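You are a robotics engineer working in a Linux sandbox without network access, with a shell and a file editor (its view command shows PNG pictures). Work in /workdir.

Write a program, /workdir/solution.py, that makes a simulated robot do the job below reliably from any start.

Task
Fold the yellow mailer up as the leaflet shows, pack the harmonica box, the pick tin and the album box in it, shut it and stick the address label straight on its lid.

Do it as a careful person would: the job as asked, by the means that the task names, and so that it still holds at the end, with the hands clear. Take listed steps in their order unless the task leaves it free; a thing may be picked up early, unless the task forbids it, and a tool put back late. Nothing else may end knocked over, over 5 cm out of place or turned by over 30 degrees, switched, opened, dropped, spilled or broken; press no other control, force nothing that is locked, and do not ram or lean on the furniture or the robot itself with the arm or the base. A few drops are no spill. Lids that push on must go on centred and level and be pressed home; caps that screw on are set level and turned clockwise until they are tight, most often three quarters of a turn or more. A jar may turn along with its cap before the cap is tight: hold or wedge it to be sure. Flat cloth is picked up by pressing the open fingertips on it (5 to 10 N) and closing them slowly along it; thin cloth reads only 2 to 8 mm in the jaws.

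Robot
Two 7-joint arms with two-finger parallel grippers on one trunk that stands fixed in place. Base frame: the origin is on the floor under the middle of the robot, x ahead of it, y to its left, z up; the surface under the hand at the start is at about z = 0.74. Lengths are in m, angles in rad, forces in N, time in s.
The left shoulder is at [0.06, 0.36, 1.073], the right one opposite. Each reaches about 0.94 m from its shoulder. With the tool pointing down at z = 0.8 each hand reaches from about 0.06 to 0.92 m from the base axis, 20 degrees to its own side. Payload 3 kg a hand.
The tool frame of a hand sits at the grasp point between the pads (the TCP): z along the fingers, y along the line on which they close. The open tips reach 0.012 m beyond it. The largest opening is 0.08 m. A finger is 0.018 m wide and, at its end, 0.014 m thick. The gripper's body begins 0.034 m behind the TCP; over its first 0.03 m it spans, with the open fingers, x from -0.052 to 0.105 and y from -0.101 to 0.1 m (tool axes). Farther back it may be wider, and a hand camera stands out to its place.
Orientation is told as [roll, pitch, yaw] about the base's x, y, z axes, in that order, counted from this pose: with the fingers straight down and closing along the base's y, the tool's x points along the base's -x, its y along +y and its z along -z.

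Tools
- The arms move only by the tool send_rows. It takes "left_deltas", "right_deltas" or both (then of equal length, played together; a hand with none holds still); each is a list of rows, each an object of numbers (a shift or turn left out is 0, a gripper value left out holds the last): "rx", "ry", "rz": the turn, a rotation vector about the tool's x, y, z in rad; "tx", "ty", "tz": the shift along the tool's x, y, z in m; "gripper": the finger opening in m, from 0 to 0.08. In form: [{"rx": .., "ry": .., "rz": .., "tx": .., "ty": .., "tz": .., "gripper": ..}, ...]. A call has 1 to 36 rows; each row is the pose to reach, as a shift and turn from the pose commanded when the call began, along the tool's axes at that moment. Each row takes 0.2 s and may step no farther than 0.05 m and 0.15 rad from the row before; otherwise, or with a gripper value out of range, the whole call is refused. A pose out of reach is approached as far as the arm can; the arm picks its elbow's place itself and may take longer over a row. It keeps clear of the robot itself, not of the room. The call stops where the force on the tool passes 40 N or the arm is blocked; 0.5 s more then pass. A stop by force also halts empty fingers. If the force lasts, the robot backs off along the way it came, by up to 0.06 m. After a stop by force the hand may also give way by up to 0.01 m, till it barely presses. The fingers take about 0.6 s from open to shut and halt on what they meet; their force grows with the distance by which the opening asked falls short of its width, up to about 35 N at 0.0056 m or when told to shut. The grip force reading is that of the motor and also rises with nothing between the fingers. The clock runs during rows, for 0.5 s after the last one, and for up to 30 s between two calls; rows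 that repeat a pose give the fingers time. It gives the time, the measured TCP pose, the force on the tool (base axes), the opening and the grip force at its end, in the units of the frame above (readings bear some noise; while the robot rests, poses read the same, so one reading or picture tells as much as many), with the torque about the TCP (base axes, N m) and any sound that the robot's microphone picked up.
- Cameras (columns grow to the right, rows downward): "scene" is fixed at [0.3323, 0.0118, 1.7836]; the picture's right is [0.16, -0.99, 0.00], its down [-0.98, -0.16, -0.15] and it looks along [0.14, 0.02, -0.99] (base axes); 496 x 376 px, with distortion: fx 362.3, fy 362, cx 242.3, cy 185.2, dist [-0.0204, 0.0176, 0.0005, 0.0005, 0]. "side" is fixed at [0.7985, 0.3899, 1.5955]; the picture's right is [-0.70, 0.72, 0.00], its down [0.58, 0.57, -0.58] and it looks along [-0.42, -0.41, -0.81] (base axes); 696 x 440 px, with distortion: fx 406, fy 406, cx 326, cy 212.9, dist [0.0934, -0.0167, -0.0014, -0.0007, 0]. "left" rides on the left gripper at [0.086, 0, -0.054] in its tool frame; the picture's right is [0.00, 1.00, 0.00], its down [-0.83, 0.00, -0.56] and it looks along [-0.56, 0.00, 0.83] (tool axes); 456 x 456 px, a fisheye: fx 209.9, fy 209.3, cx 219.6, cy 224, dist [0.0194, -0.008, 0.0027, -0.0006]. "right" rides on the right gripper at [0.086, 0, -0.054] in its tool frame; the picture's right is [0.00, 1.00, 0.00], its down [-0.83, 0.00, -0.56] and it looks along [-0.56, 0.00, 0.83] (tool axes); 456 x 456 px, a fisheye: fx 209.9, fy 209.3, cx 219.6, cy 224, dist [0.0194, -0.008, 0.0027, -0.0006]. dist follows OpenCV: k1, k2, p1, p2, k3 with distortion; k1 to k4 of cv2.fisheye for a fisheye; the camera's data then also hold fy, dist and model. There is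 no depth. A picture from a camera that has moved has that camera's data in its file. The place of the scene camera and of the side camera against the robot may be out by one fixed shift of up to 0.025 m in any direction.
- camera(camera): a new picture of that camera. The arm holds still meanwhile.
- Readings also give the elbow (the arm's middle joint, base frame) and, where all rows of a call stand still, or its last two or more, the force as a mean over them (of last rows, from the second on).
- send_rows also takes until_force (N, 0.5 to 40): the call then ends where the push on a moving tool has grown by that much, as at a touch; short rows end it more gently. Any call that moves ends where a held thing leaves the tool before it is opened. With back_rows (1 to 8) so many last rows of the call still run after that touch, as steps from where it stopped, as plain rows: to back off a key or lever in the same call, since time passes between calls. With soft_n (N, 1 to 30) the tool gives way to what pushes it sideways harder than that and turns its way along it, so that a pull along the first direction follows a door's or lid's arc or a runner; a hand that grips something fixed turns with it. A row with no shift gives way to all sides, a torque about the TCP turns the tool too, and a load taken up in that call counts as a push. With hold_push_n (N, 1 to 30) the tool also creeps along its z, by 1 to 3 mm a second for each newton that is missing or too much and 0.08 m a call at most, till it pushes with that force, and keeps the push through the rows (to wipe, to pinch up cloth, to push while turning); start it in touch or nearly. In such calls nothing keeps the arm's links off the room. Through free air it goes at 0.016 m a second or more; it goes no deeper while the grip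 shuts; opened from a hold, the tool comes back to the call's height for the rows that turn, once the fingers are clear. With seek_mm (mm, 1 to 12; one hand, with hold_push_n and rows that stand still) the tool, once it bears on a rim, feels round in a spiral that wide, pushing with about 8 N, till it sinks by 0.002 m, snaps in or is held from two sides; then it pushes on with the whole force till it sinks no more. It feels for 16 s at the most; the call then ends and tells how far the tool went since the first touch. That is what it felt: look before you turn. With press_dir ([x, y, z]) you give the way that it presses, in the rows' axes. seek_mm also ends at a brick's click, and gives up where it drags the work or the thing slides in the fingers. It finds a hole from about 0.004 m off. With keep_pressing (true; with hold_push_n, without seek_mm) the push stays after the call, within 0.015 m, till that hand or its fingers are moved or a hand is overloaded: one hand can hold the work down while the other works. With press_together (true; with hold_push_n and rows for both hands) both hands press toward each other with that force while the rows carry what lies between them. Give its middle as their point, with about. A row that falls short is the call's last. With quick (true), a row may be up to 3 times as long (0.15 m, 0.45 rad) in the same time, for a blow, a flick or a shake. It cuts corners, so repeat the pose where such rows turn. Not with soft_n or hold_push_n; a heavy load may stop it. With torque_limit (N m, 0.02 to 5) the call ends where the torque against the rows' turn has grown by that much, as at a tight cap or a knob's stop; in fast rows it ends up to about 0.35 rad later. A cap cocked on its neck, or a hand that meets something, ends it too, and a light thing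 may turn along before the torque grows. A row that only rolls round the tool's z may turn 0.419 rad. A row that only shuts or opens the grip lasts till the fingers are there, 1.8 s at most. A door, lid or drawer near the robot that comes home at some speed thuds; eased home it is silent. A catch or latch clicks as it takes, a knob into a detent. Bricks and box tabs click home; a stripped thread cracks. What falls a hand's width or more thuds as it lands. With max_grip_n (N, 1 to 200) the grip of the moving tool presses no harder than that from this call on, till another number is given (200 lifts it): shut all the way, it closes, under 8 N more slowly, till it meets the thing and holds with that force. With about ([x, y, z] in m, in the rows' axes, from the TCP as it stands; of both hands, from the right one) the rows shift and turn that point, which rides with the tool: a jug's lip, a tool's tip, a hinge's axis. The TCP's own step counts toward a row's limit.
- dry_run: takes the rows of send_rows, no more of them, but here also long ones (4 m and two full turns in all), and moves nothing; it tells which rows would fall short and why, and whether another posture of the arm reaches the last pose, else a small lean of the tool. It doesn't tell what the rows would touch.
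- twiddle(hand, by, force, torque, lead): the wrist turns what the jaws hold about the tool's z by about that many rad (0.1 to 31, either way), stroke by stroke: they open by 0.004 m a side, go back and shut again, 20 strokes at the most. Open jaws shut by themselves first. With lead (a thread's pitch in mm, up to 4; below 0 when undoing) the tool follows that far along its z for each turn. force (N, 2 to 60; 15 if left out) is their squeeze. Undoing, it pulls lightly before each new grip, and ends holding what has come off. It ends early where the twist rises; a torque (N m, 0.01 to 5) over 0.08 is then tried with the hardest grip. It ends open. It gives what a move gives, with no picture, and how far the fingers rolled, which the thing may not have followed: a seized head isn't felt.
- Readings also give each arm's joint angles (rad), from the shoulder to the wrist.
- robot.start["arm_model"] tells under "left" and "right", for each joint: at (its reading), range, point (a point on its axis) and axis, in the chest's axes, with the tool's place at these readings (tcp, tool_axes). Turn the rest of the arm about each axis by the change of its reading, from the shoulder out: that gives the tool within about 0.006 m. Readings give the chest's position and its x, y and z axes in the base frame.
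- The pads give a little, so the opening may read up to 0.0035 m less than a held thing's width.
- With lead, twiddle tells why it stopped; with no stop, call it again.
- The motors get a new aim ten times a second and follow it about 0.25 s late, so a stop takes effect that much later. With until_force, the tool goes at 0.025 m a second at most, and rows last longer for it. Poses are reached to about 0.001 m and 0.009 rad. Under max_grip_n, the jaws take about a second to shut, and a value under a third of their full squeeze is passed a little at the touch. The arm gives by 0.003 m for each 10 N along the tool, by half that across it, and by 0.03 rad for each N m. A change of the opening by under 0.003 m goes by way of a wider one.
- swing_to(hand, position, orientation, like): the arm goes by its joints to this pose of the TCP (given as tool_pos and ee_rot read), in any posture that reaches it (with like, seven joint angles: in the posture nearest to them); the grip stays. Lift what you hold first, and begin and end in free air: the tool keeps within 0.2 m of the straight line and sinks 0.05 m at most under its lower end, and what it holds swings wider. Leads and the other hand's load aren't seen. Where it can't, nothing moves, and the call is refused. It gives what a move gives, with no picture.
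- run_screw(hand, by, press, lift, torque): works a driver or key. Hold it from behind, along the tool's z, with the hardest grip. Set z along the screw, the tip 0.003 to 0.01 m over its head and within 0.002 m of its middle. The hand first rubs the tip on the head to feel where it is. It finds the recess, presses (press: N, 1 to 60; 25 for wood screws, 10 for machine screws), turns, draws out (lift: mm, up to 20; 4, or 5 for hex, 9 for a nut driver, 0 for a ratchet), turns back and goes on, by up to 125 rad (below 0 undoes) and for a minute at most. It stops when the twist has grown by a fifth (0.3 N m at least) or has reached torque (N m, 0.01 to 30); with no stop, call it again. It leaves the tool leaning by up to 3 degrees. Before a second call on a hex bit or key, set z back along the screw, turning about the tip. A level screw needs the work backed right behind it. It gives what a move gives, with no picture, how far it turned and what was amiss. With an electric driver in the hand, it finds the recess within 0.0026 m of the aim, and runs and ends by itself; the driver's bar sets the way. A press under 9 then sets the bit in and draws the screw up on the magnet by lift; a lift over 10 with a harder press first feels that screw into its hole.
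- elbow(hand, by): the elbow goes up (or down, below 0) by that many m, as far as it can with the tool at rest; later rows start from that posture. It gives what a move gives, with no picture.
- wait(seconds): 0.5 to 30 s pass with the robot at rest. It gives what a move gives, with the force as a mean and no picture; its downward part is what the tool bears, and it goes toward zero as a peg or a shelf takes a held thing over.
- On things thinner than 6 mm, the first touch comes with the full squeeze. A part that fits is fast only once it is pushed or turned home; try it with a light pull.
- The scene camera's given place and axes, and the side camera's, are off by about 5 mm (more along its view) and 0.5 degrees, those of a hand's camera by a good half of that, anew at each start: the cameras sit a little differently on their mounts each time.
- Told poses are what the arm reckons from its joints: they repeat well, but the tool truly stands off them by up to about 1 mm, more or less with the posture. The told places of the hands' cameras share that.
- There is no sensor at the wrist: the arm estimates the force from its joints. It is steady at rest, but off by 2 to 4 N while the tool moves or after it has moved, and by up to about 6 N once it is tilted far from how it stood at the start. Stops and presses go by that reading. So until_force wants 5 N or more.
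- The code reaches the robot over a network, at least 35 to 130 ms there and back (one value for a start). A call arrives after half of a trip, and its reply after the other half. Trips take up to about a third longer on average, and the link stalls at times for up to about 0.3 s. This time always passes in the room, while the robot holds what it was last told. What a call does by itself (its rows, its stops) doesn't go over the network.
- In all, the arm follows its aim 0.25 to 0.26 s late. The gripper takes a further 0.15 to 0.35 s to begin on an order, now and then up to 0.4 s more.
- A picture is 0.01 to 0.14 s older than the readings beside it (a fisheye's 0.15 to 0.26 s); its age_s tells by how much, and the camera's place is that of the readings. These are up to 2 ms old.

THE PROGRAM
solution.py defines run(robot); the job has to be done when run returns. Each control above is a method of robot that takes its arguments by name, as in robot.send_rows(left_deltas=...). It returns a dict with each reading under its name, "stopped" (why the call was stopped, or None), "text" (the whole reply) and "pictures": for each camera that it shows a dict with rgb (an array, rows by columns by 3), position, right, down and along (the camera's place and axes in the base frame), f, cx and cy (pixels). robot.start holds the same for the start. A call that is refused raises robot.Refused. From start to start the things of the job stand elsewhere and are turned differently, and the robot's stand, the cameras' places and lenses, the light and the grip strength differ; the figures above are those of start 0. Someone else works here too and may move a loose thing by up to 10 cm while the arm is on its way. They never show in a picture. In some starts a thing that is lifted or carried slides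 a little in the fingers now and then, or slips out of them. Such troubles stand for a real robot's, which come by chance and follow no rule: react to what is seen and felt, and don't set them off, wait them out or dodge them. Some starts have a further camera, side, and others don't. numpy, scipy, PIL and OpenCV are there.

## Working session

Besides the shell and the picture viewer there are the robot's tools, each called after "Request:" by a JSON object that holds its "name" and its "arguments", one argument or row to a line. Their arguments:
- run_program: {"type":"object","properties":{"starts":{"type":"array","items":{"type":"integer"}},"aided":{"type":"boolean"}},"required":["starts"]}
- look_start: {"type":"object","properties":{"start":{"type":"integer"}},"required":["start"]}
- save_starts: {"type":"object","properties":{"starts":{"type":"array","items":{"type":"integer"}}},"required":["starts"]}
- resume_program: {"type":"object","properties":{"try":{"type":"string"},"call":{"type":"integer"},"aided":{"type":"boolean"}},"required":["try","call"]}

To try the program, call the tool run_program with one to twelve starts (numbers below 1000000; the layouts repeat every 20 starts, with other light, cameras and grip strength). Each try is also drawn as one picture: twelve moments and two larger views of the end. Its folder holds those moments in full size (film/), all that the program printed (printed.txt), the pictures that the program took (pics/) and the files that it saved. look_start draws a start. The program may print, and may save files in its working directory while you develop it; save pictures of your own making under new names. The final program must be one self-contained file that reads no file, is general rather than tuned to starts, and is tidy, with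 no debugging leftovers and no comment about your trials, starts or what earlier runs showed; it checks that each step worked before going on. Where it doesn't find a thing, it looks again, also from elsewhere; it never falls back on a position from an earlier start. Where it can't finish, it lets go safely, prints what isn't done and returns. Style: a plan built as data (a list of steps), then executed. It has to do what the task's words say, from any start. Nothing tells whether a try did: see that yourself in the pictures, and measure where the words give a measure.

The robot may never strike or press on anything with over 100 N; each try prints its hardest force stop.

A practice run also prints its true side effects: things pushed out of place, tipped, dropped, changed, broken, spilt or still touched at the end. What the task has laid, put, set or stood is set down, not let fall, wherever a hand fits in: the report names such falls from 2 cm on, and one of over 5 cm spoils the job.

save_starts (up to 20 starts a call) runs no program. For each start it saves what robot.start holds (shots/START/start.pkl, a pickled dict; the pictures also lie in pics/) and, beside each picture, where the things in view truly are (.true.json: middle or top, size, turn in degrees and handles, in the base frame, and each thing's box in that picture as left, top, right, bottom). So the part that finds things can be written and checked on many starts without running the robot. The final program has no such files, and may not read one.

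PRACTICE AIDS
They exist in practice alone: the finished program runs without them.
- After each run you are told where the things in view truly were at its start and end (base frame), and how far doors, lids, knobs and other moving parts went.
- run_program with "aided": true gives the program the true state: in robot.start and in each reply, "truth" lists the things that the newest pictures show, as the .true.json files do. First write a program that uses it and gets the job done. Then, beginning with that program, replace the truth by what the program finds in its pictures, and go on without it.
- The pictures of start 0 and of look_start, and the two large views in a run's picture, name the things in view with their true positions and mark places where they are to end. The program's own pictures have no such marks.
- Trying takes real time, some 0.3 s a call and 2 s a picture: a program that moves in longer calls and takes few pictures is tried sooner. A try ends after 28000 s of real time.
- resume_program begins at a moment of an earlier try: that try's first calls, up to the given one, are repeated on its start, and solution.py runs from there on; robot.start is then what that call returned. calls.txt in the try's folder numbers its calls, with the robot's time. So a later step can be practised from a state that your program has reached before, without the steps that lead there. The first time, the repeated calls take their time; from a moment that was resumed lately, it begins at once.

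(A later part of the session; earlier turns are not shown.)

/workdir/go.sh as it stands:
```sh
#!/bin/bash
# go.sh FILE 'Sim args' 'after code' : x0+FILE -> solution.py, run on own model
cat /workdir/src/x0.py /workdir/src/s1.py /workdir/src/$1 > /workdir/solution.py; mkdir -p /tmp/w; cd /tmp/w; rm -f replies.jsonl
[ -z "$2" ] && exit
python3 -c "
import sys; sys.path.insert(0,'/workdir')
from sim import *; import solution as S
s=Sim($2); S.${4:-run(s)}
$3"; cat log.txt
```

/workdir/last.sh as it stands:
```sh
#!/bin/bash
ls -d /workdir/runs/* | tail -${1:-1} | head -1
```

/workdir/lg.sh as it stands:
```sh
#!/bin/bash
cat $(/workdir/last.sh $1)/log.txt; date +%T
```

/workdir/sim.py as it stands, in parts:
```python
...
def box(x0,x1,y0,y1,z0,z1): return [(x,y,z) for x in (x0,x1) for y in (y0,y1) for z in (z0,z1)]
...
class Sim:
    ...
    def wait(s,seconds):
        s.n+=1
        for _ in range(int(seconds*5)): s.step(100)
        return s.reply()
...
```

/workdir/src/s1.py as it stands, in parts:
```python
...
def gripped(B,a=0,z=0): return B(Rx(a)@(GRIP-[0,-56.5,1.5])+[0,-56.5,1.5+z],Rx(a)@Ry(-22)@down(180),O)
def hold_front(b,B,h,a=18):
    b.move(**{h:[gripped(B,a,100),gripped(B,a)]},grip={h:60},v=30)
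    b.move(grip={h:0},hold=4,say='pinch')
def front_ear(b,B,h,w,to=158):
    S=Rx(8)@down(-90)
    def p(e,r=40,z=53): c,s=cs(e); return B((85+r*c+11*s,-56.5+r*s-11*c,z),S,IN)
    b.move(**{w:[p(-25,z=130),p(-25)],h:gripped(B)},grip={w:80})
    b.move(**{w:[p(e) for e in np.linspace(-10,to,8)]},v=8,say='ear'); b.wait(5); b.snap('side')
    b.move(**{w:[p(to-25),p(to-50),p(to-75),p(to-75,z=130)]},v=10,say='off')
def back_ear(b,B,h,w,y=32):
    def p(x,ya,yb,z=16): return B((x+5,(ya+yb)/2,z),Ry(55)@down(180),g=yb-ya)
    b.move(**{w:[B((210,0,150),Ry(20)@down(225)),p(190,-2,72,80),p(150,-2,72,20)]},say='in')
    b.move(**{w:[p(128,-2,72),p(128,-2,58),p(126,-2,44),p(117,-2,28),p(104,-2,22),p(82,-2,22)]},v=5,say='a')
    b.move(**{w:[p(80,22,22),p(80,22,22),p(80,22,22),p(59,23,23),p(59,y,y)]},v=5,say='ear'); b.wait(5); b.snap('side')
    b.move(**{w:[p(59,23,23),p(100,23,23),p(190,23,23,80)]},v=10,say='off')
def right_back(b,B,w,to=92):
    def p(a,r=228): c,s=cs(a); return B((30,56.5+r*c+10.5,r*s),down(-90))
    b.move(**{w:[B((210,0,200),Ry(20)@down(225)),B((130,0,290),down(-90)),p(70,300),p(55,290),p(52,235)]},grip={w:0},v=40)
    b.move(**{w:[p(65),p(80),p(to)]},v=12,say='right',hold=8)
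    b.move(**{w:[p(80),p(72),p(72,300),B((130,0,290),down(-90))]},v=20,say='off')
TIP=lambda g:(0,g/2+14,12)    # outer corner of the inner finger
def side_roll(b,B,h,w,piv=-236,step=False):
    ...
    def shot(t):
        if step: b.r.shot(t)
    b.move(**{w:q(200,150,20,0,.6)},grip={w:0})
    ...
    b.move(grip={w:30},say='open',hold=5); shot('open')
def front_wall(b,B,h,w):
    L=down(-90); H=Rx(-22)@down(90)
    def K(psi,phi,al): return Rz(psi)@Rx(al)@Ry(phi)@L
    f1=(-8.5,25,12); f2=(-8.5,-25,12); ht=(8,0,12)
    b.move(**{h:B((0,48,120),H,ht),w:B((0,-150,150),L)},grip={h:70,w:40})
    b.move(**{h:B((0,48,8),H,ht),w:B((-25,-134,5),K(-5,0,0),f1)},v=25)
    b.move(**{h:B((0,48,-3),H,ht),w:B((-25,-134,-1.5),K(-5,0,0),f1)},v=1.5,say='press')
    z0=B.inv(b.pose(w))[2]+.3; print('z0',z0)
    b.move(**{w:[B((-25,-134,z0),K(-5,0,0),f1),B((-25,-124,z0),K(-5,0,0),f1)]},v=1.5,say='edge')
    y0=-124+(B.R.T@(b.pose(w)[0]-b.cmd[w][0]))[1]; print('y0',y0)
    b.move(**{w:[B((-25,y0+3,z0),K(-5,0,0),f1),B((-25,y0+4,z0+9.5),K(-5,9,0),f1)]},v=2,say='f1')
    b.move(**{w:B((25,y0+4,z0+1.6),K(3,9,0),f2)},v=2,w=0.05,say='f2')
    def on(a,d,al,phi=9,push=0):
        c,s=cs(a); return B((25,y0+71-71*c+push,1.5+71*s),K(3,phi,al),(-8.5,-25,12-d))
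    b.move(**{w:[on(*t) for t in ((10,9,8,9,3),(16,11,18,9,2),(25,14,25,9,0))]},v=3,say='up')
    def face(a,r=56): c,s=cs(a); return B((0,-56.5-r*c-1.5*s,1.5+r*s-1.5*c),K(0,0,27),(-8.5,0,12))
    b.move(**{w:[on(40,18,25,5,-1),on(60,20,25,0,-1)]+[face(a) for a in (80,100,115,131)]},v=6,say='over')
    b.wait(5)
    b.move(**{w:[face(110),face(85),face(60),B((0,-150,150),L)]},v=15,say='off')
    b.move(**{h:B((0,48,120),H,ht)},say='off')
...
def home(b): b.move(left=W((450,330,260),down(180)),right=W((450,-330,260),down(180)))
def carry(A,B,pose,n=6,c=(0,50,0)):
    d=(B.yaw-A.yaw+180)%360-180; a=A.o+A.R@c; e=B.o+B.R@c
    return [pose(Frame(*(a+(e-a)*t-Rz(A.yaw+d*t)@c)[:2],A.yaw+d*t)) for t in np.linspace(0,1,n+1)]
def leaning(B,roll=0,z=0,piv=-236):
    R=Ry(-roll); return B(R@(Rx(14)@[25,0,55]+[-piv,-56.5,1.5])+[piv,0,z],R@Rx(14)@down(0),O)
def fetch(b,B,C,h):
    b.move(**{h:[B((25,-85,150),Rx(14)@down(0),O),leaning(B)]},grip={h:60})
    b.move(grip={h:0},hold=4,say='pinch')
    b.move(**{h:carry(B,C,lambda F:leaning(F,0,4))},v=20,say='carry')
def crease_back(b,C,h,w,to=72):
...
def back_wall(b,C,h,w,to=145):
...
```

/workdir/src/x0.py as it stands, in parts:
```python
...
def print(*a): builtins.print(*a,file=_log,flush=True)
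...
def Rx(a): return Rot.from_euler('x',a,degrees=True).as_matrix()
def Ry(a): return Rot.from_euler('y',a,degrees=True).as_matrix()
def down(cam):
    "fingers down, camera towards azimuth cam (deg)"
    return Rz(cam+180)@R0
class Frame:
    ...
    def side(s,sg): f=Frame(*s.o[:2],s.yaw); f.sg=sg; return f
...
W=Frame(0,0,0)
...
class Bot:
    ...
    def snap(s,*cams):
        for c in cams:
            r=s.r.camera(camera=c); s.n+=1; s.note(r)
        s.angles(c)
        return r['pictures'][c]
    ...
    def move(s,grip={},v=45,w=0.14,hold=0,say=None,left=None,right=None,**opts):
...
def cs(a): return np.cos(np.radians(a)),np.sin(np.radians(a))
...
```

```bash
cd /workdir && cat > src/e7.py <<'E'
def run(robot,sim=False):
    b=Bot(robot); b.snap('left'); C=b.F=Frame(450,-10,180); h,w='left','right'
    if sim: home(b); fetch(b,b.box(),C,'left')
    else: b.cmd['left']=leaning(C,0,4)
    crease_back(b,C,'left','right'); back_wall(b,C,'left','right',153)
    B=b.F=b.box()
    b.move(left=[C((172,0,110),Ry(22)@down(0)),C((130,-150,160),down(0)),C((0,-200,160),down(-90)),C((-50,-150,160),down(180))],right=[W((450,-330,300),down(100)),W((450,-350,300),down(180))],grip={'left':60})
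    b.snap('side'); B=b.F=b.box()
    hold_front(b,B,h,15); D=Frame(490,-20,-78)
    b.move(left=carry(B,D,lambda F:gripped(F,15,3),c=(0,0,0))+[gripped(D,15)],v=20,say='carry'); b.snap('side')
    if not sim: return
    B=b.F=b.box()
    front_ear(b,B,h,w); back_ear(b,B,h,w); right_back(b,B,w); side_roll(b,B,h,w)
E
time ./go.sh e7.py "450,-10,180,ang=dict(fw=78)" "" "run(s,1)" | cut -c1-220
```

```text
  # 1 left fw=74 box=(450,-10,0)/180/0
4 pinch l e(0,0,0) F(0,0,0) g2 fw=76 box=(450,-10,0)/-180/0 {}
5 carry l e(0,0,0) F(0,0,0) g2 fw=75 box=(450,-10,2)/-180/1 {}
8 hold r e(0,0,6) F(0,0,17) g70 fw=76 box=(450,-10,0)/-180/0 {Rpad+:bw: 7.3, Rpad-:bw: 7.3, Rtip+:bw: 1.1, Rtip-:bw: 1.1}
9 swing l e(0,-1,0) F(0,-3,-1) g2 bw=71 fw=6 box=(450,-48,53)/-180/71 {Rpad+:bw: 7.3, Rtip+:bw: 1.1, Rpad-:bw: 7.3, Rtip-:bw: 1.1}
  # 11 side bw=71 fw=5 box=(450,-49,54)/-180/71
12 back l e(0,0,0) F(0,0,1) g2 bw=35 fw=41 box=(450,-20,32)/-180/35 {Rpad+:bw: 7.3, Rtip+:bw: 1.1, Rpad-:bw: 7.3, Rtip-:bw: 1.1}
13 off r e(0,0,0) F(0,0,0) g70  {Rpad+:bw: 4.3, Rpad-:bw: 4.3}
14 down l e(0,0,1) F(0,1,2) g2 bw=30 fw=122 box=(450,-10,0)/-180/0 {}
19 hold l e(0,0,5) F(0,0,16) g76 fw=70 riw=1 rwt=-1 box=(450,-10,0)/180/0 {Ltip+:riw: 8.1, Ltip-:riw: 8.1}
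  # 20 side bw=30 fw=70 riw=1 rwt=-1 box=(450,-10,0)/180/0
21 arc r e(0,1,0) F(0,3,0) g-1 bw=98 box=(450,-9,0)/-180/0 {Ltip+:riw: 8.3, Ltip-:riw: 8.4, Rtip+:tf: 0.2, Rpad+:l: 0.3, Rtip+:l: 0.9, Rpad-:l: 0.4, Rtip-:l: 1.9, Rtip+:bw: 0.8, Rtip-:bw: 3.3}
22 over r e(0,1,1) F(0,4,4) g-1 bw=149 lbe=-13 rbe=-13 box=(450,-7,0)/-179/0 {Rtip+:bw: 1.4, Rtip-:bw: 4.4, Ltip+:riw: 8.2, Ltip-:riw: 8.9, rbe:row: 25.1, lbe:low: 25.2}
  # 24 side bw=149 fw=69 lbe=-13 rbe=-13 riw=1 rwt=-1 box=(450,-6,0)/-179/0
25 off r e(0,0,0) F(0,0,0) g-1 bw=84 lbe=-2 rbe=-2 {Rtip-:bw: 4.0, rbe:row: 17.8, lbe:low: 17.8, Ltip+:riw: 8.5, Ltip-:riw: 9.5}
  # 26 side bw=84 fw=69 lbe=-2 rbe=-2 riw=1 rwt=-1 box=(450,-6,0)/-179/0
27 None l e(0,0,0) F(0,0,0) g60 r e(0,0,0) F(0,0,0) g-1 riw=0 rwt=0 {Ltip+:riw: 4.8, Ltip-:riw: 4.8}
  # 29 side bw=84 fw=69 lbe=-2 rbe=-2 box=(450,-6,0)/-179/0
31 pinch l e(0,0,0) F(0,0,1) g2 bw=81 fw=75 {}
32 carry l e(0,0,0) F(0,0,1) g2 box=(490,-20,0)/-78/0 {}
  # 33 side bw=81 fw=75 lbe=-2 rbe=-2 box=(490,-20,0)/-78/0
35 ear r e(0,0,0) F(1,1,0) g80 fw=90 rfe=159 {Rtip+:rfe: 3.6}
  # 37 side bw=81 fw=90 lbe=-2 rbe=-2 rfe=159 box=(490,-21,0)/-78/0
38 off r e(0,0,0) F(0,0,0) g80 rfe=92 {Rtip+:rfe: 1.2}
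39 in r e(0,0,0) F(0,0,0) g74  {}
40 a r e(1,0,0) F(3,-1,1) g24 bw=87 rbe=91 box=(491,-18,0)/-77/0 {Rpad+:rbe: 2.5, Rtip+:rbe: 2.7}
41 ear r e(0,-1,0) F(1,-2,1) g-1 bw=71 rbe=138 box=(492,-19,0)/-77/0 {Rtip+:rbe: 2.8, Rtip-:rfe: 0.3}
  # 43 side bw=71 fw=90 lbe=-2 rbe=139 rfe=92 box=(492,-18,0)/-77/0
44 off r e(0,0,0) F(0,0,0) g-1 rbe=80 box=(490,-20,0)/-78/0 {Rtip+:rbe: 1.8, Rtip-:rbe: 0.2}
46 right r e(0,0,0) F(0,0,0) g-1 bw=91 l=2 {Rshank-:tf: 0.4, Rtip-:tf: 0.3}
47 off r e(0,0,0) F(0,0,0) g-1 bw=85 l=0 {}
49 lift l e(0,0,0) F(0,0,0) g2 r e(0,0,0) F(0,0,0) g-1 bw=83 fw=82 liw=2 low=2 lwt=2 box=(489,-17,22)/-78/10 {}
50 under r e(0,0,0) F(0,0,0) g-1 box=(488,-16,20)/-78/10 {}
51 down l e(-1,0,0) F(-2,0,1) g2 r e(0,0,0) F(1,0,-1) g-1 bw=82 fw=90 liw=0 low=0 lwt=0 riw=6 row=11 rwt=6 box=(490,-19,0)/-78/0 {Rtip+:riw: 1.0, Rtip-:riw: 1.2}
52 arc r e(2,0,1) F(7,0,2) g-1 row=29 box=(490,-17,0)/-78/0 {Rtip+:riw: 1.7, Rtip-:riw: 5.9, Rshank-:riw: 12.2, Rpad+:riw: 3.6, Rpad-:riw: 7.1, Rshank+:riw: 10.9}
53 arc r e(0,0,0) F(1,0,0) g-1 bw=80 riw=4 row=53 rwt=5 box=(490,-19,0)/-78/0 {Rtip+:riw: 24.0, Rshank+:riw: 31.5, Rshank-:riw: 17.7}
54 arc r e(0,0,0) F(1,1,0) g-1 bw=78 low=1 rbe=86 row=74 box=(490,-20,1)/-78/1 {Rtip+:riw: 1.3}
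55 arc r e(1,1,0) F(4,2,1) g-1 rbe=91 riw=11 row=90 rwt=13 box=(489,-19,1)/-78/1 {Rtip+:riw: 3.8}
56 open r e(0,0,1) F(1,0,3) g76 riw=18 rwt=26 box=(490,-19,0)/-78/0 {rbe:row: 13.5, rbe:rwt: 44.6, Rtip+:riw: 5.3}
57 roll r e(1,0,0) F(2,0,1) g74 rwt=33 box=(490,-18,0)/-78/0 {Rtip+:riw: 2.8}
58 roll r e(1,0,1) F(3,0,3) g45 rbe=93 rwt=55 {Rtip+:riw: 4.3}
59 roll r e(0,0,2) F(1,0,6) g36 rbe=95 riw=47 rwt=72 {rbe:rwt: 17.6, Rtip+:riw: 5.5, Rpad+:riw: 1.8}
60 roll r e(0,0,2) F(-1,0,5) g30 bw=79 rbe=89 riw=74 row=88 rwt=73 box=(490,-19,0)/-78/0 {rbe:rwt: 20.2, Rpad+:riw: 5.7, Rtip+:riw: 2.8, rbe:riw: 16.5}
61 roll r e(-1,0,2) F(-4,0,5) g14 low=0 rfe=90 riw=101 rwt=72 box=(490,-20,0)/-78/0 {rbe:rwt: 42.2, rbe:riw: 28.2, Rpad-:row: 5.1, Rpad+:riw: 6.0}
62 shut r e(0,0,1) F(-1,0,4) g9 bw=82 riw=91 row=90 rwt=90 box=(490,-19,0)/-78/0 {CLICKr: 1.0, rfe:row: 11.4, rfe:riw: 10.2, rbe:row: 39.0, rbe:rwt: 213.6, rbe:riw: 11.7, Rpad-:row: 46.6, Rpad+:riw: 60.2}
63 open r e(0,0,0) F(0,0,0) g30 bw=83 riw=90 {rbe:rwt: 64.4}
real	0m17.732s
user	0m17.632s
sys	0m0.118s
```

```bash
cd /workdir && sed -i '/if not sim: return/d' src/e7.py && sed -i "s/        if step: b.r.shot(t)/        if t in ('down','a55','a100','g45','g30','open'): b.snap('side')/" src/s1.py && ./go.sh e7.py
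```

```text
(no output)
```

Request:
{"name": "resume_program", "arguments": {
  "try": "015_start0",
  "call": 27,
  "aided": true
}}

```text
start 0: the program ran to its end; ended at 245 s after 66 calls; force stops 0; side effects: order box front is still touched; order box right inner is still touched; picture: runs/019_start0/film.png
truly, at the start (base frame, m): yellow mailer middle [0.486, 0.079, 0.742], turned 138.0 degrees; harmonica box middle [0.305, -0.247, 0.75], turned 3.0 degrees; yellow mailer inside top [0.483, 0.076, 0.743], turned 138.0 degrees; pick tin middle [0.629, -0.18, 0.748], turned 91.0 degrees; album box middle [0.439, -0.325, 0.748], turned 93.0 degrees; address label middle [0.527, 0.345, 0.815], turned -90.0 degrees; yellow mailer right front ear middle [0.465, 0.22, 0.742], turned to -0.0 degrees (shut 90.0, open 0.0); yellow mailer front wall middle [0.548, 0.147, 0.742], turned to -0.0 degrees (shut 90.0, open 0.0); yellow mailer right outer wall middle [0.394, 0.162, 0.742], turned to 0.0 degrees (shut 90.0, open 0.0); label feeder middle [0.566, 0.345, 0.777], turned -90.0 degrees; yellow mailer right wall top middle [0.365, 0.188, 0.742], turned to -0.0 degrees (shut 90.0, open 0.0); yellow mailer right inner wall middle [0.337, 0.214, 0.742], turned to -0.0 degrees (shut 90.0, open 0.0); yellow mailer right back ear middle [0.344, 0.086, 0.742], turned to -0.0 degrees (shut 90.0, open 0.0); yellow mailer left front ear middle [0.628, 0.072, 0.742], turned to -0.0 degrees (shut 90.0, open 0.0); yellow mailer back wall middle [0.424, 0.011, 0.742], turned to -0.0 degrees (shut 90.0, open 0.0); yellow mailer left outer wall middle [0.578, -0.004, 0.742], turned to 0.0 degrees (shut 90.0, open 0.0)
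truly, at the end (base frame, m): yellow mailer middle [0.49, -0.02, 0.742], turned -78.0 degrees; harmonica box middle [0.63, -0.28, 0.75], turned 90.0 degrees; yellow mailer inside top [0.494, -0.019, 0.743], turned -78.0 degrees; pick tin middle [0.616, -0.159, 0.748], turned 90.0 degrees; album box middle [0.71, -0.27, 0.748], turned 90.0 degrees; address label middle [0.527, 0.345, 0.815], turned -90.0 degrees; yellow mailer right outer wall middle [0.508, -0.107, 0.777], turned to 89.1 degrees (shut 90.0, open 0.0); yellow mailer right inner wall middle [0.505, -0.091, 0.782], turned to 99.7 degrees (shut 90.0, open 0.0); yellow mailer right wall top middle [0.508, -0.104, 0.814], turned to 63.4 degrees (shut 90.0, open 0.0); yellow mailer right front ear middle [0.477, -0.11, 0.776], turned to 89.5 degrees (shut 90.0, open 0.0); yellow mailer right back ear middle [0.543, -0.096, 0.779], turned to 89.3 degrees (shut 90.0, open 0.0); yellow mailer left front ear middle [0.411, 0.076, 0.776], turned to -0.0 degrees (shut 90.0, open 0.0); yellow mailer front wall middle [0.434, -0.032, 0.777], turned to 89.8 degrees (shut 90.0, open 0.0); yellow mailer left outer wall middle [0.464, 0.101, 0.742], turned to 0.3 degrees (shut 90.0, open 0.0); yellow mailer back wall middle [0.55, -0.007, 0.777], turned to 81.8 degrees (shut 90.0, open 0.0); yellow mailer right lid wing middle [0.583, -0.106, 0.866], turned to 0.4 degrees (shut 90.0, open 0.0)
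truly, parts that move: yellow mailer right front ear turns from 90 (shut) to 0 (open) degrees: -0 at the start, -0 to 159.9 on the way, 89.5 at the end; yellow mailer front wall turns from 90 (shut) to 0 (open) degrees: -0 at the start, -0 to 121.8 on the way, 89.8 at the end; yellow mailer right outer wall turns from 90 (shut) to 0 (open) degrees: 0 at the start, -1.5 to 90.5 on the way, 89.1 at the end; yellow mailer right wall top turns from 90 (shut) to 0 (open) degrees: -0 at the start, -0.7 to 76 on the way, 63.4 at the end; yellow mailer right inner wall turns from 90 (shut) to 0 (open) degrees: -0 at the start, -0 to 111.1 on the way, 99.7 at the end; yellow mailer right back ear turns from 90 (shut) to 0 (open) degrees: -0 at the start, -27.8 to 145.1 on the way, 89.3 at the end; yellow mailer left front ear turns from 90 (shut) to 0 (open) degrees: -0 at the start, -0 to 0.2 on the way, -0 at the end; yellow mailer back wall turns from 90 (shut) to 0 (open) degrees: -0 at the start, -0 to 148.2 on the way, 81.8 at the end
```

```bash
cd /workdir && ./lg.sh | cut -c1-200
```

```text
  # 1 left fw=74 box=(449,-10,2)/180/2
4 hold r e(-1,0,7) F(6,0,21) g70 fw=76 box=(450,-10,0)/-180/0 
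5 swing l e(0,0,0) F(-5,-2,-6) g2 bw=71 fw=5 low=1 box=(450,-48,54)/-180/72 
  # 7 side bw=71 fw=5 low=1 box=(450,-48,54)/-180/72
8 back l e(1,0,1) F(-2,3,0) g2 bw=36 fw=40 row=1 box=(450,-20,34)/-179/36 
9 off r e(0,0,0) F(0,-2,-1) g70 box=(450,-20,34)/-180/36 
10 down l e(0,0,2) F(-2,1,0) g2 bw=32 fw=121 low=0 row=0 box=(449,-11,2)/180/1 
15 hold l e(0,0,6) F(-3,-4,19) g76 fw=66 box=(449,-11,0)/180/0 
  # 16 side bw=31 fw=66 box=(449,-11,0)/180/0
17 arc r e(-1,1,0) F(0,1,-1) g0 bw=98 riw=1 row=-2 box=(449,-8,0)/-180/0 
18 over r e(-1,7,6) F(3,12,21) g0 bw=142 lbe=-8 rbe=-8 row=0 box=(449,-7,0)/-179/0 
  # 20 side bw=148 fw=66 lbe=-28 rbe=-28 box=(449,-7,0)/-179/0
21 off r e(0,1,0) F(0,1,0) g0 bw=85 rbe=-11 
  # 22 side bw=85 fw=65 lbe=-28 rbe=-11 box=(449,-7,0)/-179/0
  # 25 side bw=85 fw=65 lbe=-28 rbe=-11 box=(449,-7,0)/-179/0
27 pinch l e(0,0,0) F(0,1,1) g3 bw=82 fw=74 lbe=-11 box=(450,-8,0)/-179/0 
28 carry l e(0,0,1) F(-1,-2,1) g3 bw=80 box=(490,-19,0)/-78/0 
  # 29 side bw=80 fw=75 lbe=-11 rbe=-11 box=(490,-20,0)/-78/0
31 ear r e(0,0,1) F(0,2,1) g80 fw=90 rfe=160 box=(490,-19,0)/-78/0 
  # 33 side bw=79 fw=90 lbe=-11 rbe=-11 rfe=160 box=(490,-20,0)/-78/0
34 off r e(0,0,0) F(-2,-1,0) g80 rfe=94 
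35 in r e(1,2,3) F(-1,1,8) g74 box=(490,-19,0)/-78/0 
36 a r e(1,1,1) F(1,2,-1) g24 bw=84 rbe=96 rfe=95 
37 ear r e(0,1,1) F(-1,0,2) g0 bw=70 rbe=145 rfe=94 box=(491,-19,0)/-78/0 
  # 39 side bw=69 fw=89 lbe=-11 rbe=145 rfe=94 box=(491,-19,0)/-78/0
40 off r e(0,0,0) F(0,-1,0) g0 rbe=84 box=(490,-20,0)/-78/0 
42 right r e(0,0,0) F(0,0,-2) g0 bw=92 
43 off r e(0,0,0) F(-1,-2,0) g0 bw=83 
45 lift l e(1,-1,0) F(1,2,0) g3 r e(0,2,0) F(-2,-1,3) g0 bw=81 fw=83 low=2 lwt=3 box=(489,-18,26)/-78/10 
46 under r e(1,0,0) F(-1,0,2) g0  
47 down l e(0,0,0) F(-2,0,2) g3 r e(0,1,0) F(0,1,1) g0 fw=90 low=1 lwt=1 riw=6 row=11 rwt=6 box=(490,-19,0)/-78/0 
  # 48 side bw=80 fw=90 lbe=-11 lwt=1 rbe=84 rfe=94 riw=6 row=11 rwt=6 box=(490,-19,0)/-78/0
49 arc r e(0,1,0) F(0,2,-1) g0 riw=8 row=28 rwt=9 
50 arc r e(1,1,0) F(1,1,0) g0 riw=7 row=52 rwt=8 box=(489,-20,0)/-78/0 
  # 51 side bw=80 fw=90 lbe=-11 lwt=1 rbe=84 rfe=94 riw=7 row=52 rwt=7 box=(489,-20,0)/-78/0
52 arc r e(1,1,0) F(0,0,1) g0 rbe=85 riw=5 row=74 rwt=5 box=(489,-19,0)/-78/0 
53 arc r e(1,1,0) F(4,0,-2) g0 rbe=91 riw=12 row=90 rwt=15 
  # 54 side bw=80 fw=90 lbe=-11 lwt=1 rbe=91 rfe=94 riw=12 row=90 rwt=15 box=(489,-19,0)/-78/0
55 open r e(0,1,1) F(0,1,3) g77 rwt=33 box=(490,-19,0)/-78/0 
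  # 56 side bw=80 fw=90 lbe=-11 lwt=1 rbe=90 rfe=94 riw=12 row=90 rwt=33 box=(490,-19,0)/-78/0
57 roll r e(0,1,1) F(-1,-2,3) g74 rwt=39 
58 roll r e(1,1,1) F(2,1,2) g45 rbe=93 rwt=61 
  # 59 side bw=80 fw=90 lbe=-11 lwt=1 rbe=93 rfe=94 riw=12 row=90 rwt=61 box=(490,-19,0)/-78/0
60 roll r e(0,0,1) F(1,0,4) g36 rbe=89 riw=43 row=88 rwt=76 
61 roll r e(0,1,1) F(0,0,1) g30 bw=81 riw=74 row=88 rwt=74 
  # 62 side bw=81 fw=90 lbe=-11 lwt=1 rbe=89 rfe=94 riw=74 row=88 rwt=74 box=(490,-19,0)/-78/0
63 roll r e(-1,1,1) F(-2,1,0) g14 rfe=90 riw=101 row=90 rwt=72 box=(490,-20,0)/-78/0 
   >> ['stopped in row 4 (right hand): the held thing left the tool; the commanded pose is now the measured one']
64 shut r e(1,0,1) F(-1,2,2) g9 bw=82 riw=111 rwt=69 box=(489,-20,0)/-78/0 
65 open r e(0,1,0) F(-2,0,0) g30 riw=100 rwt=63 box=(490,-20,0)/-78/0 
  # 66 side bw=82 fw=90 lbe=-11 lwt=1 rbe=89 rfe=90 riw=100 row=89 rwt=63 box=(490,-20,0)/-78/0
15:49:15
```

```bash
cd /workdir
python3 - <<'E'
import json
last=None
for i,l in enumerate(open('/workdir/runs/019_start0/replies.jsonl')):
    r=json.loads(l)
    for t in r.get('truth',[]):
        if t['name']=='pick tin' and t['centre']!=last: print(i,t['centre'],t['yaw']); last=t['centre']
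E
cat > src/e8.py <<'E'
def run(robot):
    b=Bot(robot); b.snap('side'); B=b.F=b.box(); h,w='left','right'; S=down(-90)
    b.move(grip={w:13},hold=4,say='loosen')
    for z in (32,28,25,22,20):
        b.move(**{w:B((84.5,-4,z),S)},v=1,say='down%d'%z,hold=3)
    b.move(grip={w:0},hold=6,say='shut'); b.snap('side','right')
    b.move(grip={w:30},hold=4,say='open')
    b.move(**{w:B((84.5,-4,110),S)},v=10,say='up'); b.snap('side','right')
E
./go.sh e8.py; sed -n 89,93p runs/019_start0/calls.txt
```

```text
0 [0.629, -0.18, 0.748] 91.0
35 [0.63, -0.179, 0.748] 91.0
36 [0.616, -0.159, 0.748] 90.0
89 238.5 s camera
90 240.7 s send_rows
91 242.5 s send_rows
92 244.7 s send_rows
93 244.8 s camera
```

Request:
{"name": "resume_program", "arguments": {
  "try": "019_start0",
  "call": 91,
  "aided": true
}}

```text
start 0: the program ran to its end; ended at 263 s after 14 calls; force stops 0; side effects: order box front is still touched; picture: runs/020_start0/film.png
truly, at the start (base frame, m): yellow mailer middle [0.486, 0.079, 0.742], turned 138.0 degrees; harmonica box middle [0.305, -0.247, 0.75], turned 3.0 degrees; yellow mailer inside top [0.483, 0.076, 0.743], turned 138.0 degrees; pick tin middle [0.629, -0.18, 0.748], turned 91.0 degrees; album box middle [0.439, -0.325, 0.748], turned 93.0 degrees; address label middle [0.527, 0.345, 0.815], turned -90.0 degrees; yellow mailer right front ear middle [0.465, 0.22, 0.742], turned to -0.0 degrees (shut 90.0, open 0.0); yellow mailer front wall middle [0.548, 0.147, 0.742], turned to -0.0 degrees (shut 90.0, open 0.0); yellow mailer right outer wall middle [0.394, 0.162, 0.742], turned to 0.0 degrees (shut 90.0, open 0.0); label feeder middle [0.566, 0.345, 0.777], turned -90.0 degrees; yellow mailer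 right wall top middle [0.365, 0.188, 0.742], turned to -0.0 degrees (shut 90.0, open 0.0); yellow mailer right inner wall middle [0.337, 0.214, 0.742], turned to -0.0 degrees (shut 90.0, open 0.0); yellow mailer right back ear middle [0.344, 0.086, 0.742], turned to -0.0 degrees (shut 90.0, open 0.0); yellow mailer left front ear middle [0.628, 0.072, 0.742], turned to -0.0 degrees (shut 90.0, open 0.0); yellow mailer back wall middle [0.424, 0.011, 0.742], turned to -0.0 degrees (shut 90.0, open 0.0); yellow mailer left outer wall middle [0.578, -0.004, 0.742], turned to 0.0 degrees (shut 90.0, open 0.0)
truly, at the end (base frame, m): yellow mailer middle [0.49, -0.02, 0.742], turned -78.0 degrees; harmonica box middle [0.63, -0.28, 0.75], turned 90.0 degrees; yellow mailer inside top [0.494, -0.019, 0.743], turned -78.0 degrees; pick tin middle [0.616, -0.159, 0.748], turned 90.0 degrees; album box middle [0.71, -0.27, 0.748], turned 90.0 degrees; address label middle [0.527, 0.345, 0.815], turned -90.0 degrees; yellow mailer right inner wall middle [0.511, -0.118, 0.818], turned to 64.1 degrees (shut 90.0, open 0.0); yellow mailer left front ear middle [0.411, 0.076, 0.776], turned to -0.0 degrees (shut 90.0, open 0.0); yellow mailer front wall middle [0.434, -0.031, 0.777], turned to 89.7 degrees (shut 90.0, open 0.0); yellow mailer right wall top middle [0.517, -0.15, 0.8], turned to 40.6 degrees (shut 90.0, open 0.0); yellow mailer right lid wing middle [0.584, -0.105, 0.866], turned to 0.4 degrees (shut 90.0, open 0.0); yellow mailer right front ear middle [0.477, -0.109, 0.776], turned to 89.5 degrees (shut 90.0, open 0.0); yellow mailer right back ear middle [0.544, -0.098, 0.779], turned to 84.2 degrees (shut 90.0, open 0.0); yellow mailer right outer wall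 middle [0.513, -0.128, 0.769], turned to 51.1 degrees (shut 90.0, open 0.0); yellow mailer left outer wall middle [0.464, 0.102, 0.742], turned to 0.3 degrees (shut 90.0, open 0.0); yellow mailer lid middle [0.562, -0.004, 0.866], turned to 0.2 degrees (shut 90.0, open 0.0)
truly, parts that move: yellow mailer right front ear turns from 90 (shut) to 0 (open) degrees: -0 at the start, -0 to 159.9 on the way, 89.5 at the end; yellow mailer front wall turns from 90 (shut) to 0 (open) degrees: -0 at the start, -0 to 121.8 on the way, 89.7 at the end; yellow mailer right outer wall turns from 90 (shut) to 0 (open) degrees: 0 at the start, -1.5 to 90.5 on the way, 51.1 at the end; yellow mailer right wall top turns from 90 (shut) to 0 (open) degrees: -0 at the start, -0.7 to 76 on the way, 40.6 at the end; yellow mailer right inner wall turns from 90 (shut) to 0 (open) degrees: -0 at the start, -0 to 111.1 on the way, 64.1 at the end; yellow mailer right back ear turns from 90 (shut) to 0 (open) degrees: -0 at the start, -27.8 to 145.1 on the way, 84.2 at the end; yellow mailer left front ear turns from 90 (shut) to 0 (open) degrees: -0 at the start, -0 to 0.2 on the way, -0 at the end; yellow mailer back wall turns from 90 (shut) to 0 (open) degrees: -0 at the start, -0 to 148.2 on the way, 82.1 at the end
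```

```bash
cd /workdir && ./lg.sh | cut -c1-200
```

```text
  # 1 side bw=82 fw=90 rbe=90 rfe=90 riw=111 row=90 rwt=69 box=(489,-20,0)/-78/0
2 loosen r e(-1,0,-1) F(-2,0,-1) g13 riw=109 rwt=66 
3 down32 r e(-1,0,-1) F(-2,1,1) g13 riw=107 rwt=68 
4 down28 r e(-1,0,2) F(-1,0,6) g13 riw=105 rwt=70 
5 down25 r e(-1,0,5) F(-2,-4,14) g13  
6 down22 r e(-1,0,8) F(-1,-2,22) g13 rwt=71 
7 down20 r e(-1,1,10) F(0,-4,27) g14 riw=104 
8 shut r e(-1,1,10) F(1,-4,26) g12  
  # 10 right bw=82 fw=90 rbe=90 rfe=90 riw=105 row=90 rwt=71 box=(489,-20,0)/-78/0
11 open r e(0,1,11) F(-3,1,0) g30 riw=100 rwt=65 box=(490,-20,0)/-78/0 
12 up r e(-1,0,-1) F(-3,1,-1) g30 rbe=84 riw=64 row=51 rwt=41 
  # 14 right bw=82 fw=90 rbe=84 rfe=90 riw=64 row=51 rwt=41 box=(490,-20,0)/-78/0
16:00:22
```

```bash
cd /workdir && ls runs/020_start0/pics/*.png && python3 - <<'E'
import cv2,glob,numpy as np
f=sorted(glob.glob('/workdir/runs/020_start0/pics/*right.png')); g=sorted(glob.glob('/workdir/runs/020_start0/pics/*side.png'))
ims=[cv2.resize(cv2.imread(x)[::-1,::-1],(600,600),interpolation=cv2.INTER_CUBIC) for x in f]
cv2.imwrite('/workdir/v/m.png',np.clip(np.hstack(ims)*1.4,0,255).astype(np.uint8))
E
```

```text
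runs/020_start0/pics/122_side.png
runs/020_start0/pics/131_side.png
runs/020_start0/pics/132_right.png
runs/020_start0/pics/136_side.png
runs/020_start0/pics/137_right.png
```

View /workdir/v/m.png

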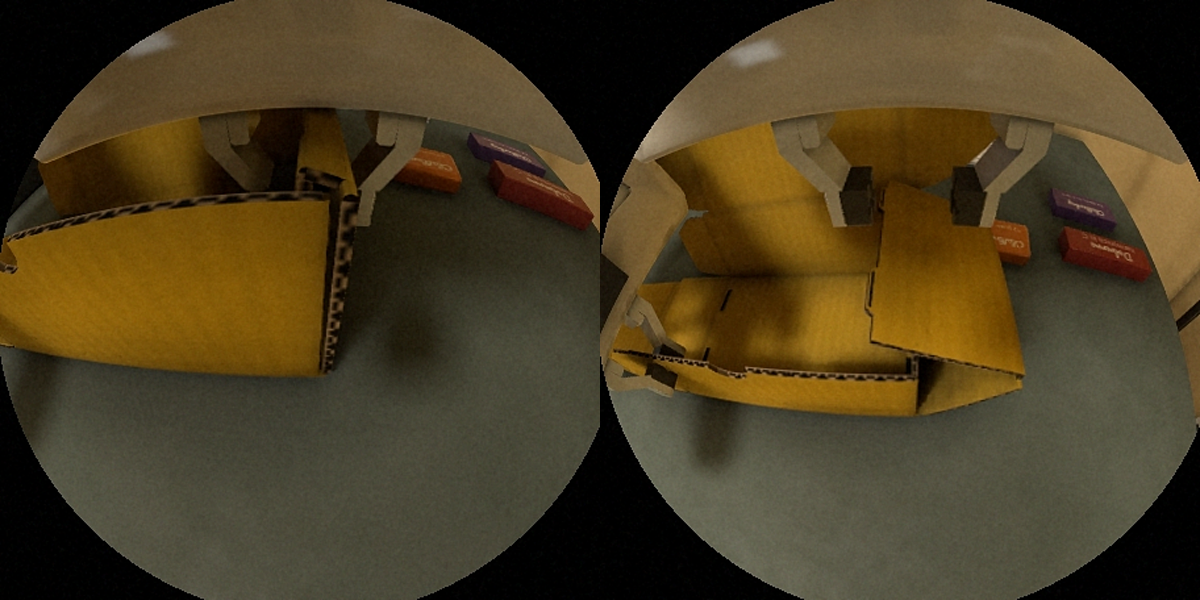

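```bash
cd /workdir
python3 - <<'E'
s=open('src/s1.py').read()
a=s.index('TIP=lambda'); b=s.index('def front_wall')
s=s[:a]+'''def flap(B,a,bend=0,r=230,roll=0,piv=-236,x=-52):
    "hand on the flap; back wall at a, lid and flap creases bent by bend each"
    p=np.array([x,56.5,1.5])+Rx(a)@[0,71,0]+Rx(a+bend)@[0,109.5,0]+Rx(a+2*bend)@[0,r-180.5,0]
    return B(Ry(-roll)@(p-[piv,0,0])+[piv,0,0],Ry(-roll)@Rx(a+2*bend-90)@Ry(-10)@down(180),O)
def hold_flap(b,B,h,a=76,push=True):
    def p(a,r=228): c,s=cs(a); return B((-52,56.5+r*c+15.5,r*s),Ry(-10)@down(180))
    if push:
        b.move(**{h:[B((-200,20,200),Ry(-10)@down(270)),B((-150,60,290),down(200)),p(70,300),p(55,290),p(52,235)]},grip={h:0},v=40)
        b.move(**{h:[p(65),p(80),p(90),p(80),p(70),p(72,290)]},v=12,say='right')
    b.move(**{h:[flap(B,a,0,290)]},grip={h:80},hold=2)
    b.move(**{h:[flap(B,a)]},v=15); b.move(grip={h:0},hold=4,say='pinch')
def side_roll(b,B,h,w,piv=-236,lift=19):
    Y=-12; S=lambda t:Ry(t)@down(-90)
    def q(x,z,t,g=0): return B((x,Y,z),S(t),(0,g/2+14,12),g)
    def arc(roll,a,r,t): c,s=cs(a); x,_,z=Ry(-roll)@[88+r*c-piv,0,r*s]+[piv,0,0]; return q(x,z,t)
    def H(roll,a=82,bend=1): return flap(B,a,bend,roll=roll,piv=piv)
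    b.move(**{h:[H(0),H(lift/2),H(lift)],w:[q(230,170,20),q(260,160,50),arc(lift,-9,185,72)]},v=20,say='lift')
    b.move(**{w:arc(lift,-9,130,72)},say='under',v=15); b.snap('side')
    b.move(**{h:[H(lift),H(lift*.75),H(lift/2),H(lift/4),H(0)],w:[arc(lift,0,130,72),arc(lift*.75,12,130,68),arc(lift/2,26,128,60),arc(lift/4,42,126,50),arc(0,58,124,40)]},say='down',v=8,w=.08); b.snap('side')
    b.move(**{w:[arc(0,75,120,30),arc(0,92,116,20)]},say='arc',v=10)
    b.move(**{h:H(0,92,3)},v=5,say='right'); b.snap('side')
    b.move(**{w:[arc(0,100,114,20),q(52,110,20,76)]},say='open',v=6)
    for x,z,t,g in ((118,58,35,74),(92,58,35,45),(91,52,15,36),(91,42,3,30),(91,37,0,14)):
        b.move(**{w:B((x,Y,z),S(t),(0,-g/2,12),g)},say='roll',v=3,w=.06)
    b.move(**{w:B((84.5,Y,37),S(0))},grip={w:0},say='shut',hold=5); b.snap('side')
    b.move(grip={w:30},say='open',hold=5)
    b.move(**{w:B((84.5,Y,120),S(0))},v=20,say='up'); b.snap('side',w)
def front_set(b,C,h,w,to=160):
    H=Ry(22)@down(0); ht=(8,0,12)
    def on(a,t,r=62): c,s=cs(a); return C((-35,-56.5-r*c-1.5*s,1.5+r*s-1.5*c),Rx(t)@down(-90),(-8.5,0,12))
    b.move(**{h:[C((172,0,110),H,ht),C((172,0,12),H,ht)],w:[C((-35,-150,130),down(-90)),on(45,27,72)]},grip={h:76,w:0},v=30)
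    b.move(**{h:C((172,0,-3),H,ht)},v=2,say='hold')
    b.move(**{w:[on(a,27,58) for a in (60,80,100,120)]+[on(135,20)]},v=8,say='push')
    b.move(**{w:[on(145,15),on(to,15)]},v=1.2,say='over'); b.wait(6); b.snap('side')
    b.move(**{w:[on(a,20) for a in (140,120,100,80,65)]+[C((-35,-150,150),down(-90))]},v=8,say='off')
    b.move(**{h:C((172,0,110),H,ht)},say='off')
'''+s[b:]
s=s.replace("[p(-25,z=130),p(-25)]","[p(-50,z=130),p(-50)]").replace("np.linspace(-10,to,8)","np.linspace(-25,to,9)")
open('src/s1.py','w').write(s)
open('src/e9.py','w').write('''def let_go(b,B,h):
    b.move(**{h:gripped(B,-1.5)},v=3,hold=3); b.move(grip={h:50},hold=3); b.move(**{h:[gripped(B,0,90),B((-200,-60,200),down(240))]},say='free')
def run(robot,sim=False):
    b=Bot(robot); b.snap('left'); C=b.F=b.box(); L,R='left','right'
    if sim: home(b); back_wall(b,C,L,R,138)
    b.move(left=[C((172,0,110),Ry(22)@down(0)),C((130,-200,160),down(0)),C((0,-200,160),down(-90))],right=[W((450,-330,300),down(100)),W((350,-300,250),down(180))])
    b.move(right=C((200,100,170),Ry(22)@down(0)))
    front_set(b,C,R,L)
    b.move(left=C((-50,-150,160),down(180)),right=[C((200,100,170),Ry(22)@down(0)),W((400,-330,300),down(180))])
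    b.snap('side'); B=b.F=b.box()
    hold_front(b,B,L,3); D=Frame(490,-20,-90)
    b.move(left=carry(B,D,lambda F:gripped(F,8,3),c=(0,0,0))+[gripped(D,0)],v=20,say='carry'); b.snap('side')
    B=b.F=b.box(); M=B.side(-1)
    front_ear(b,B,L,R); back_ear(b,B,L,R,35)
    b.move(right=[B((210,0,150),Ry(20)@down(225)),B((200,-60,200),down(300))]); let_go(b,B,L); hold_front(b,M,R,0)
    front_ear(b,M,R,L); back_ear(b,M,R,L,35)
    hold_flap(b,B,L); let_go(b,M,R)
    side_roll(b,B,L,R)
    b.move(grip={L:60},hold=3); b.move(left=[flap(B,90,0,300),B((-220,0,290),down(240))],right=B((150,-20,290),down(300)),say='free')
    hold_flap(b,M,R,86,False); side_roll(b,M,R,L,-89.5,27)
    b.move(grip={R:60},hold=3); b.move(right=[flap(M,90,0,300),M((-220,0,290),down(240))],left=M((200,-20,250),down(300)),say='free'); b.snap('side')
''')
E
time ./go.sh e9.py "450,-10,180,ang=dict(fw=72,bw=35)" "" "run(s,1)" | cut -c1-200 | grep -v '^  #' | sed 's/ e(0,0,0)//g; s/ F(0,0,0)//g'
```

```text
4 None l F(0,0,1) g76 r g-1 bw=26 fw=72 box=(447,-19,16)/-177/16 {Lpad+:row: 0.5, Ltip-:riw: 0.8}
5 hold l e(0,-1,9) F(0,-4,26) g77 bw=20 l=-2 riw=5 row=-2 rwt=-4 box=(447,-19,11)/-177/10 {Lpad+:row: 8.8, Ltip-:riw: 32.7, Lpad-:riw: 1.5, Rtip-:tf: 0.2}
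7 arc r e(-4,177,34) F(-2,5,1) g-1 bw=28 fw=70 l=0 riw=3 row=0 box=(445,-9,12)/-176/12 {Rtip-:tf: 0.2, Lpad+:row: 22.7, Lpad-:riw: 1.5, Ltip-:riw: 34.0, Rblock:tf: 41.0, rfe:row: 6.6}
   >> ['FORCE STOP right row 6']
8 over r e(0,-2,1) g-1 bw=16 row=-2 rwt=-2 tf=55 box=(445,-8,11)/-175/11 {Rblock:tf: 30.8, Lpad+:row: 21.3, Lpad-:riw: 0.6, Ltip-:riw: 12.1, rfe:row: 6.2}
9 over r e(0,-2,1) g-1  {Lpad+:row: 4.5, Ltip-:riw: 10.1}
12 off r e(0,-1,0) g-1 l=-1 tf=51 box=(445,-11,8)/-176/7 {Lpad+:row: 2.4, Ltip-:riw: 7.0, Rwrist:tf: 0.2}
17 hold r e(0,-4,9) F(0,-4,22) g77 bw=18 riw=5 row=-4 rwt=-2 box=(445,-13,12)/-176/10 {Rtip-:riw: 29.1, Rpad+:row: 8.1, Rpad-:riw: 1.2}
18 push l e(2,-6,9) F(-1,-2,1) g-1 fw=117 riw=4 row=-2 box=(448,-21,7)/-178/6 {Rpad+:row: 9.5, Rpad-:riw: 1.3, Rtip-:riw: 29.0, Ltip+:fw: 3.0}
19 over l e(3,-6,9) F(-1,-2,2) g-1 bw=19 fw=104 riw=1 row=0 rwt=-1 box=(448,-52,0)/172/0 {Ltip+:fw: 2.5, Rpad+:row: 6.6, Rtip-:riw: 24.0, Ltip-:fw: 2.9}
22 off l e(3,-6,9) g-1 fw=72 box=(448,-60,0)/169/0 {Ltip-:fw: 1.6, Rtip-:riw: 11.0}
23 off r e(0,-2,2) g76 bw=20 riw=0 box=(447,-63,19)/169/20 {}
27 pinch l e(4,-5,9) g2 bw=19 fw=77 box=(449,-57,10)/169/10 {Lbody:lfe: 0.3}
28 carry l e(4,-5,9) F(0,0,1) g2 bw=20 fw=80 box=(486,-11,10)/-90/10 {}
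31 ear r e(-1,0,1) F(1,2,1) g80 rfe=159 box=(482,-1,10)/-90/10 {Rtip+:rfe: 2.4, Rshank+:rfe: 4.1}
34 off r e(-1,0,0) g80 rfe=92 {Rshank+:rfe: 1.9}
35 in r e(-2,0,0) F(1,0,2) g74 box=(483,-1,10)/-90/10 {Rtip-:riw: 1.6}
36 a r e(-1,0,2) F(2,0,4) g24 fw=85 riw=2 rwt=1 box=(482,1,11)/-91/6 {Rtip-:riw: 1.8, Rtip-:rwt: 2.3, Lbody:lfe: 6.1, Rtip-:row: 3.4, Rblock:riw: 3.9}
37 ear r e(-2,-1,1) F(0,-1,2) g-1 fw=83 riw=0 row=2 box=(483,1,10)/-90/7 {Lbody:lfe: 5.1, Rtip-:row: 0.9, Rblock:riw: 2.9, Rblock:rwt: 2.7, Rblock:row: 3.6}
40 off r e(-2,0,0) g-1 fw=80 row=0 box=(483,-1,10)/-90/10 {Rblock:row: 3.7, Lbody:lfe: 0.4, Rblock:rwt: 2.9, Rblock:riw: 3.0}
44 free l e(-6,-3,9) g50 fw=72 box=(486,-1,21)/-90/21 {}
45 None r e(-2,0,1) g60 rfe=86 box=(482,-1,1)/-90/1 {Rshank-:rfe: 0.2}
46 pinch r e(-2,0,2) F(0,1,2) g3 bw=20 fw=90 rfe=34 box=(487,-3,0)/-90/0 {Rshank-:rfe: 14.5}
47 None l e(-6,-3,9) g80 r e(-2,0,2) F(0,1,2) g2  {Rshank-:rfe: 9.8}
48 ear l e(-6,-2,9) F(-1,2,1) g80 lfe=159 rfe=38 box=(486,-4,0)/-90/0 {Rshank-:rfe: 7.6, Ltip-:lfe: 4.2}
51 off l e(-6,-3,9) g80 lfe=92 {Rshank-:rfe: 3.4, Ltip-:lfe: 3.7}
52 in l e(-6,-3,9) g74 rfe=41 {Rshank-:rfe: 2.5}
53 a l e(-6,-3,9) g24 lfe=97 {Rshank-:rfe: 2.3, Ltip+:lfe: 0.4}
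54 ear l e(-6,-3,9) g-1 lfe=92 rfe=43 {Rshank-:rfe: 2.0, Ltip+:lfe: 0.4}
57 off l e(-6,-3,9) g-1  {Rshank-:rfe: 1.6}
58 None l e(-6,-3,9) g-1 rfe=45 {Rshank-:rfe: 1.5}
59 right l e(-6,-3,9) g-1  {Rshank-:rfe: 1.2}
60 None l e(-6,-3,9) g80  {Rshank-:rfe: 1.0}
61 None l e(-6,-3,9) g80  {Rshank-:rfe: 1.0}
62 pinch l e(-6,-3,9) g-1 rfe=46 {Rshank-:rfe: 1.0}
63 None r e(-2,0,1) F(0,0,1) g2 fw=91 {Rshank-:rfe: 0.9}
64 None r e(-2,0,1) g50 fw=72 rfe=49 box=(490,-4,5)/-90/5 {Rbody:rfe: 0.2}
65 free r e(-1,0,0) g50 box=(494,-4,20)/-90/21 {}
66 lift l e(-6,-3,9) g-1 r e(-1,-1,-1) g-1  {}
67 under r e(-1,0,0) g-1  {}
69 down l e(-6,-3,9) g-1 r e(-2,0,0) g-1  {}
71 arc r e(-1,0,0) g-1  {}
72 right l e(-6,-3,9) g-1  {}
74 open r e(-2,0,0) g76 rfe=51 box=(494,-4,19)/-90/20 {Rtip-:rfe: 0.2}
75 roll r e(-2,0,1) g74  {}
76 roll r e(-2,0,1) g45 fw=70 rfe=68 box=(491,4,18)/-92/19 {Rpad-:rfe: 0.3}
77 roll r e(-2,0,1) g36 rfe=67 box=(490,6,17)/-92/17 {Rpad-:rfe: 0.3, Rbody:rfe: 0.6}
78 roll r e(-2,0,1) g30 box=(489,7,10)/-92/11 {Rbody:rfe: 0.3, KIN: ((-1, 8, 5, 4), 0.0)}
79 roll r e(-2,0,1) g14 rfe=66 box=(489,8,8)/-93/8 {Rpad-:rfe: 0.2, KIN: ((-1, 8, 5, 0), 0.0)}
80 shut r e(-2,0,1) g2 bw=17 fw=72 lfe=91 rfe=84 box=(468,-2,8)/-84/7 {Rpad+:rfe: 40.1, Rpad-:rfe: 40.8, KIN: ((2, 8, 5, 0), 0.0)}
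82 open r e(-2,0,1) g30 fw=71 rfe=69 box=(468,-2,9)/-84/9 {Rpad-:rfe: 0.2, KIN: ((2, 8, 5, 0), 0.0)}
83 up r e(-1,0,1) g30 bw=19 fw=69 rfe=67 box=(470,-1,18)/-85/18 {Rbody:rfe: 0.2, Rpad-:rfe: 0.2, KIN: ((1, 8, 5, 0), 0.0)}
87 free l e(-6,-3,9) g60 r g30  {}
90 pinch r e(0,0,1) g-1  {}
91 lift l e(-6,-3,9) g-1 r g-1  {}
92 under l e(-6,-3,9) g-1  {}
94 down l e(-6,-3,9) g-1 r e(0,0,1) g-1  {}
96 arc l e(-6,-3,9) g-1  {}
97 right r e(0,0,1) g-1  {}
99 open l e(-6,-3,9) g76  {}
100 roll l e(-6,-3,9) g74  {}
101 roll l e(-6,-3,9) g45  {}
102 roll l e(-6,-3,9) g36  {}
103 roll l e(-6,-3,9) g30  {}
104 roll l e(-6,-3,9) g14 box=(469,-1,15)/-85/16 {Lbody:lfe: 0.2}
105 shut l e(-6,-3,9) g-1  {}
107 open l e(-6,-3,9) g30  {}
108 up l e(-6,-3,9) g30 box=(470,-1,18)/-85/18 {}
112 free l e(-6,-3,9) g30 r g60  {}
real	0m25.333s
user	0m25.094s
sys	0m0.176s
```

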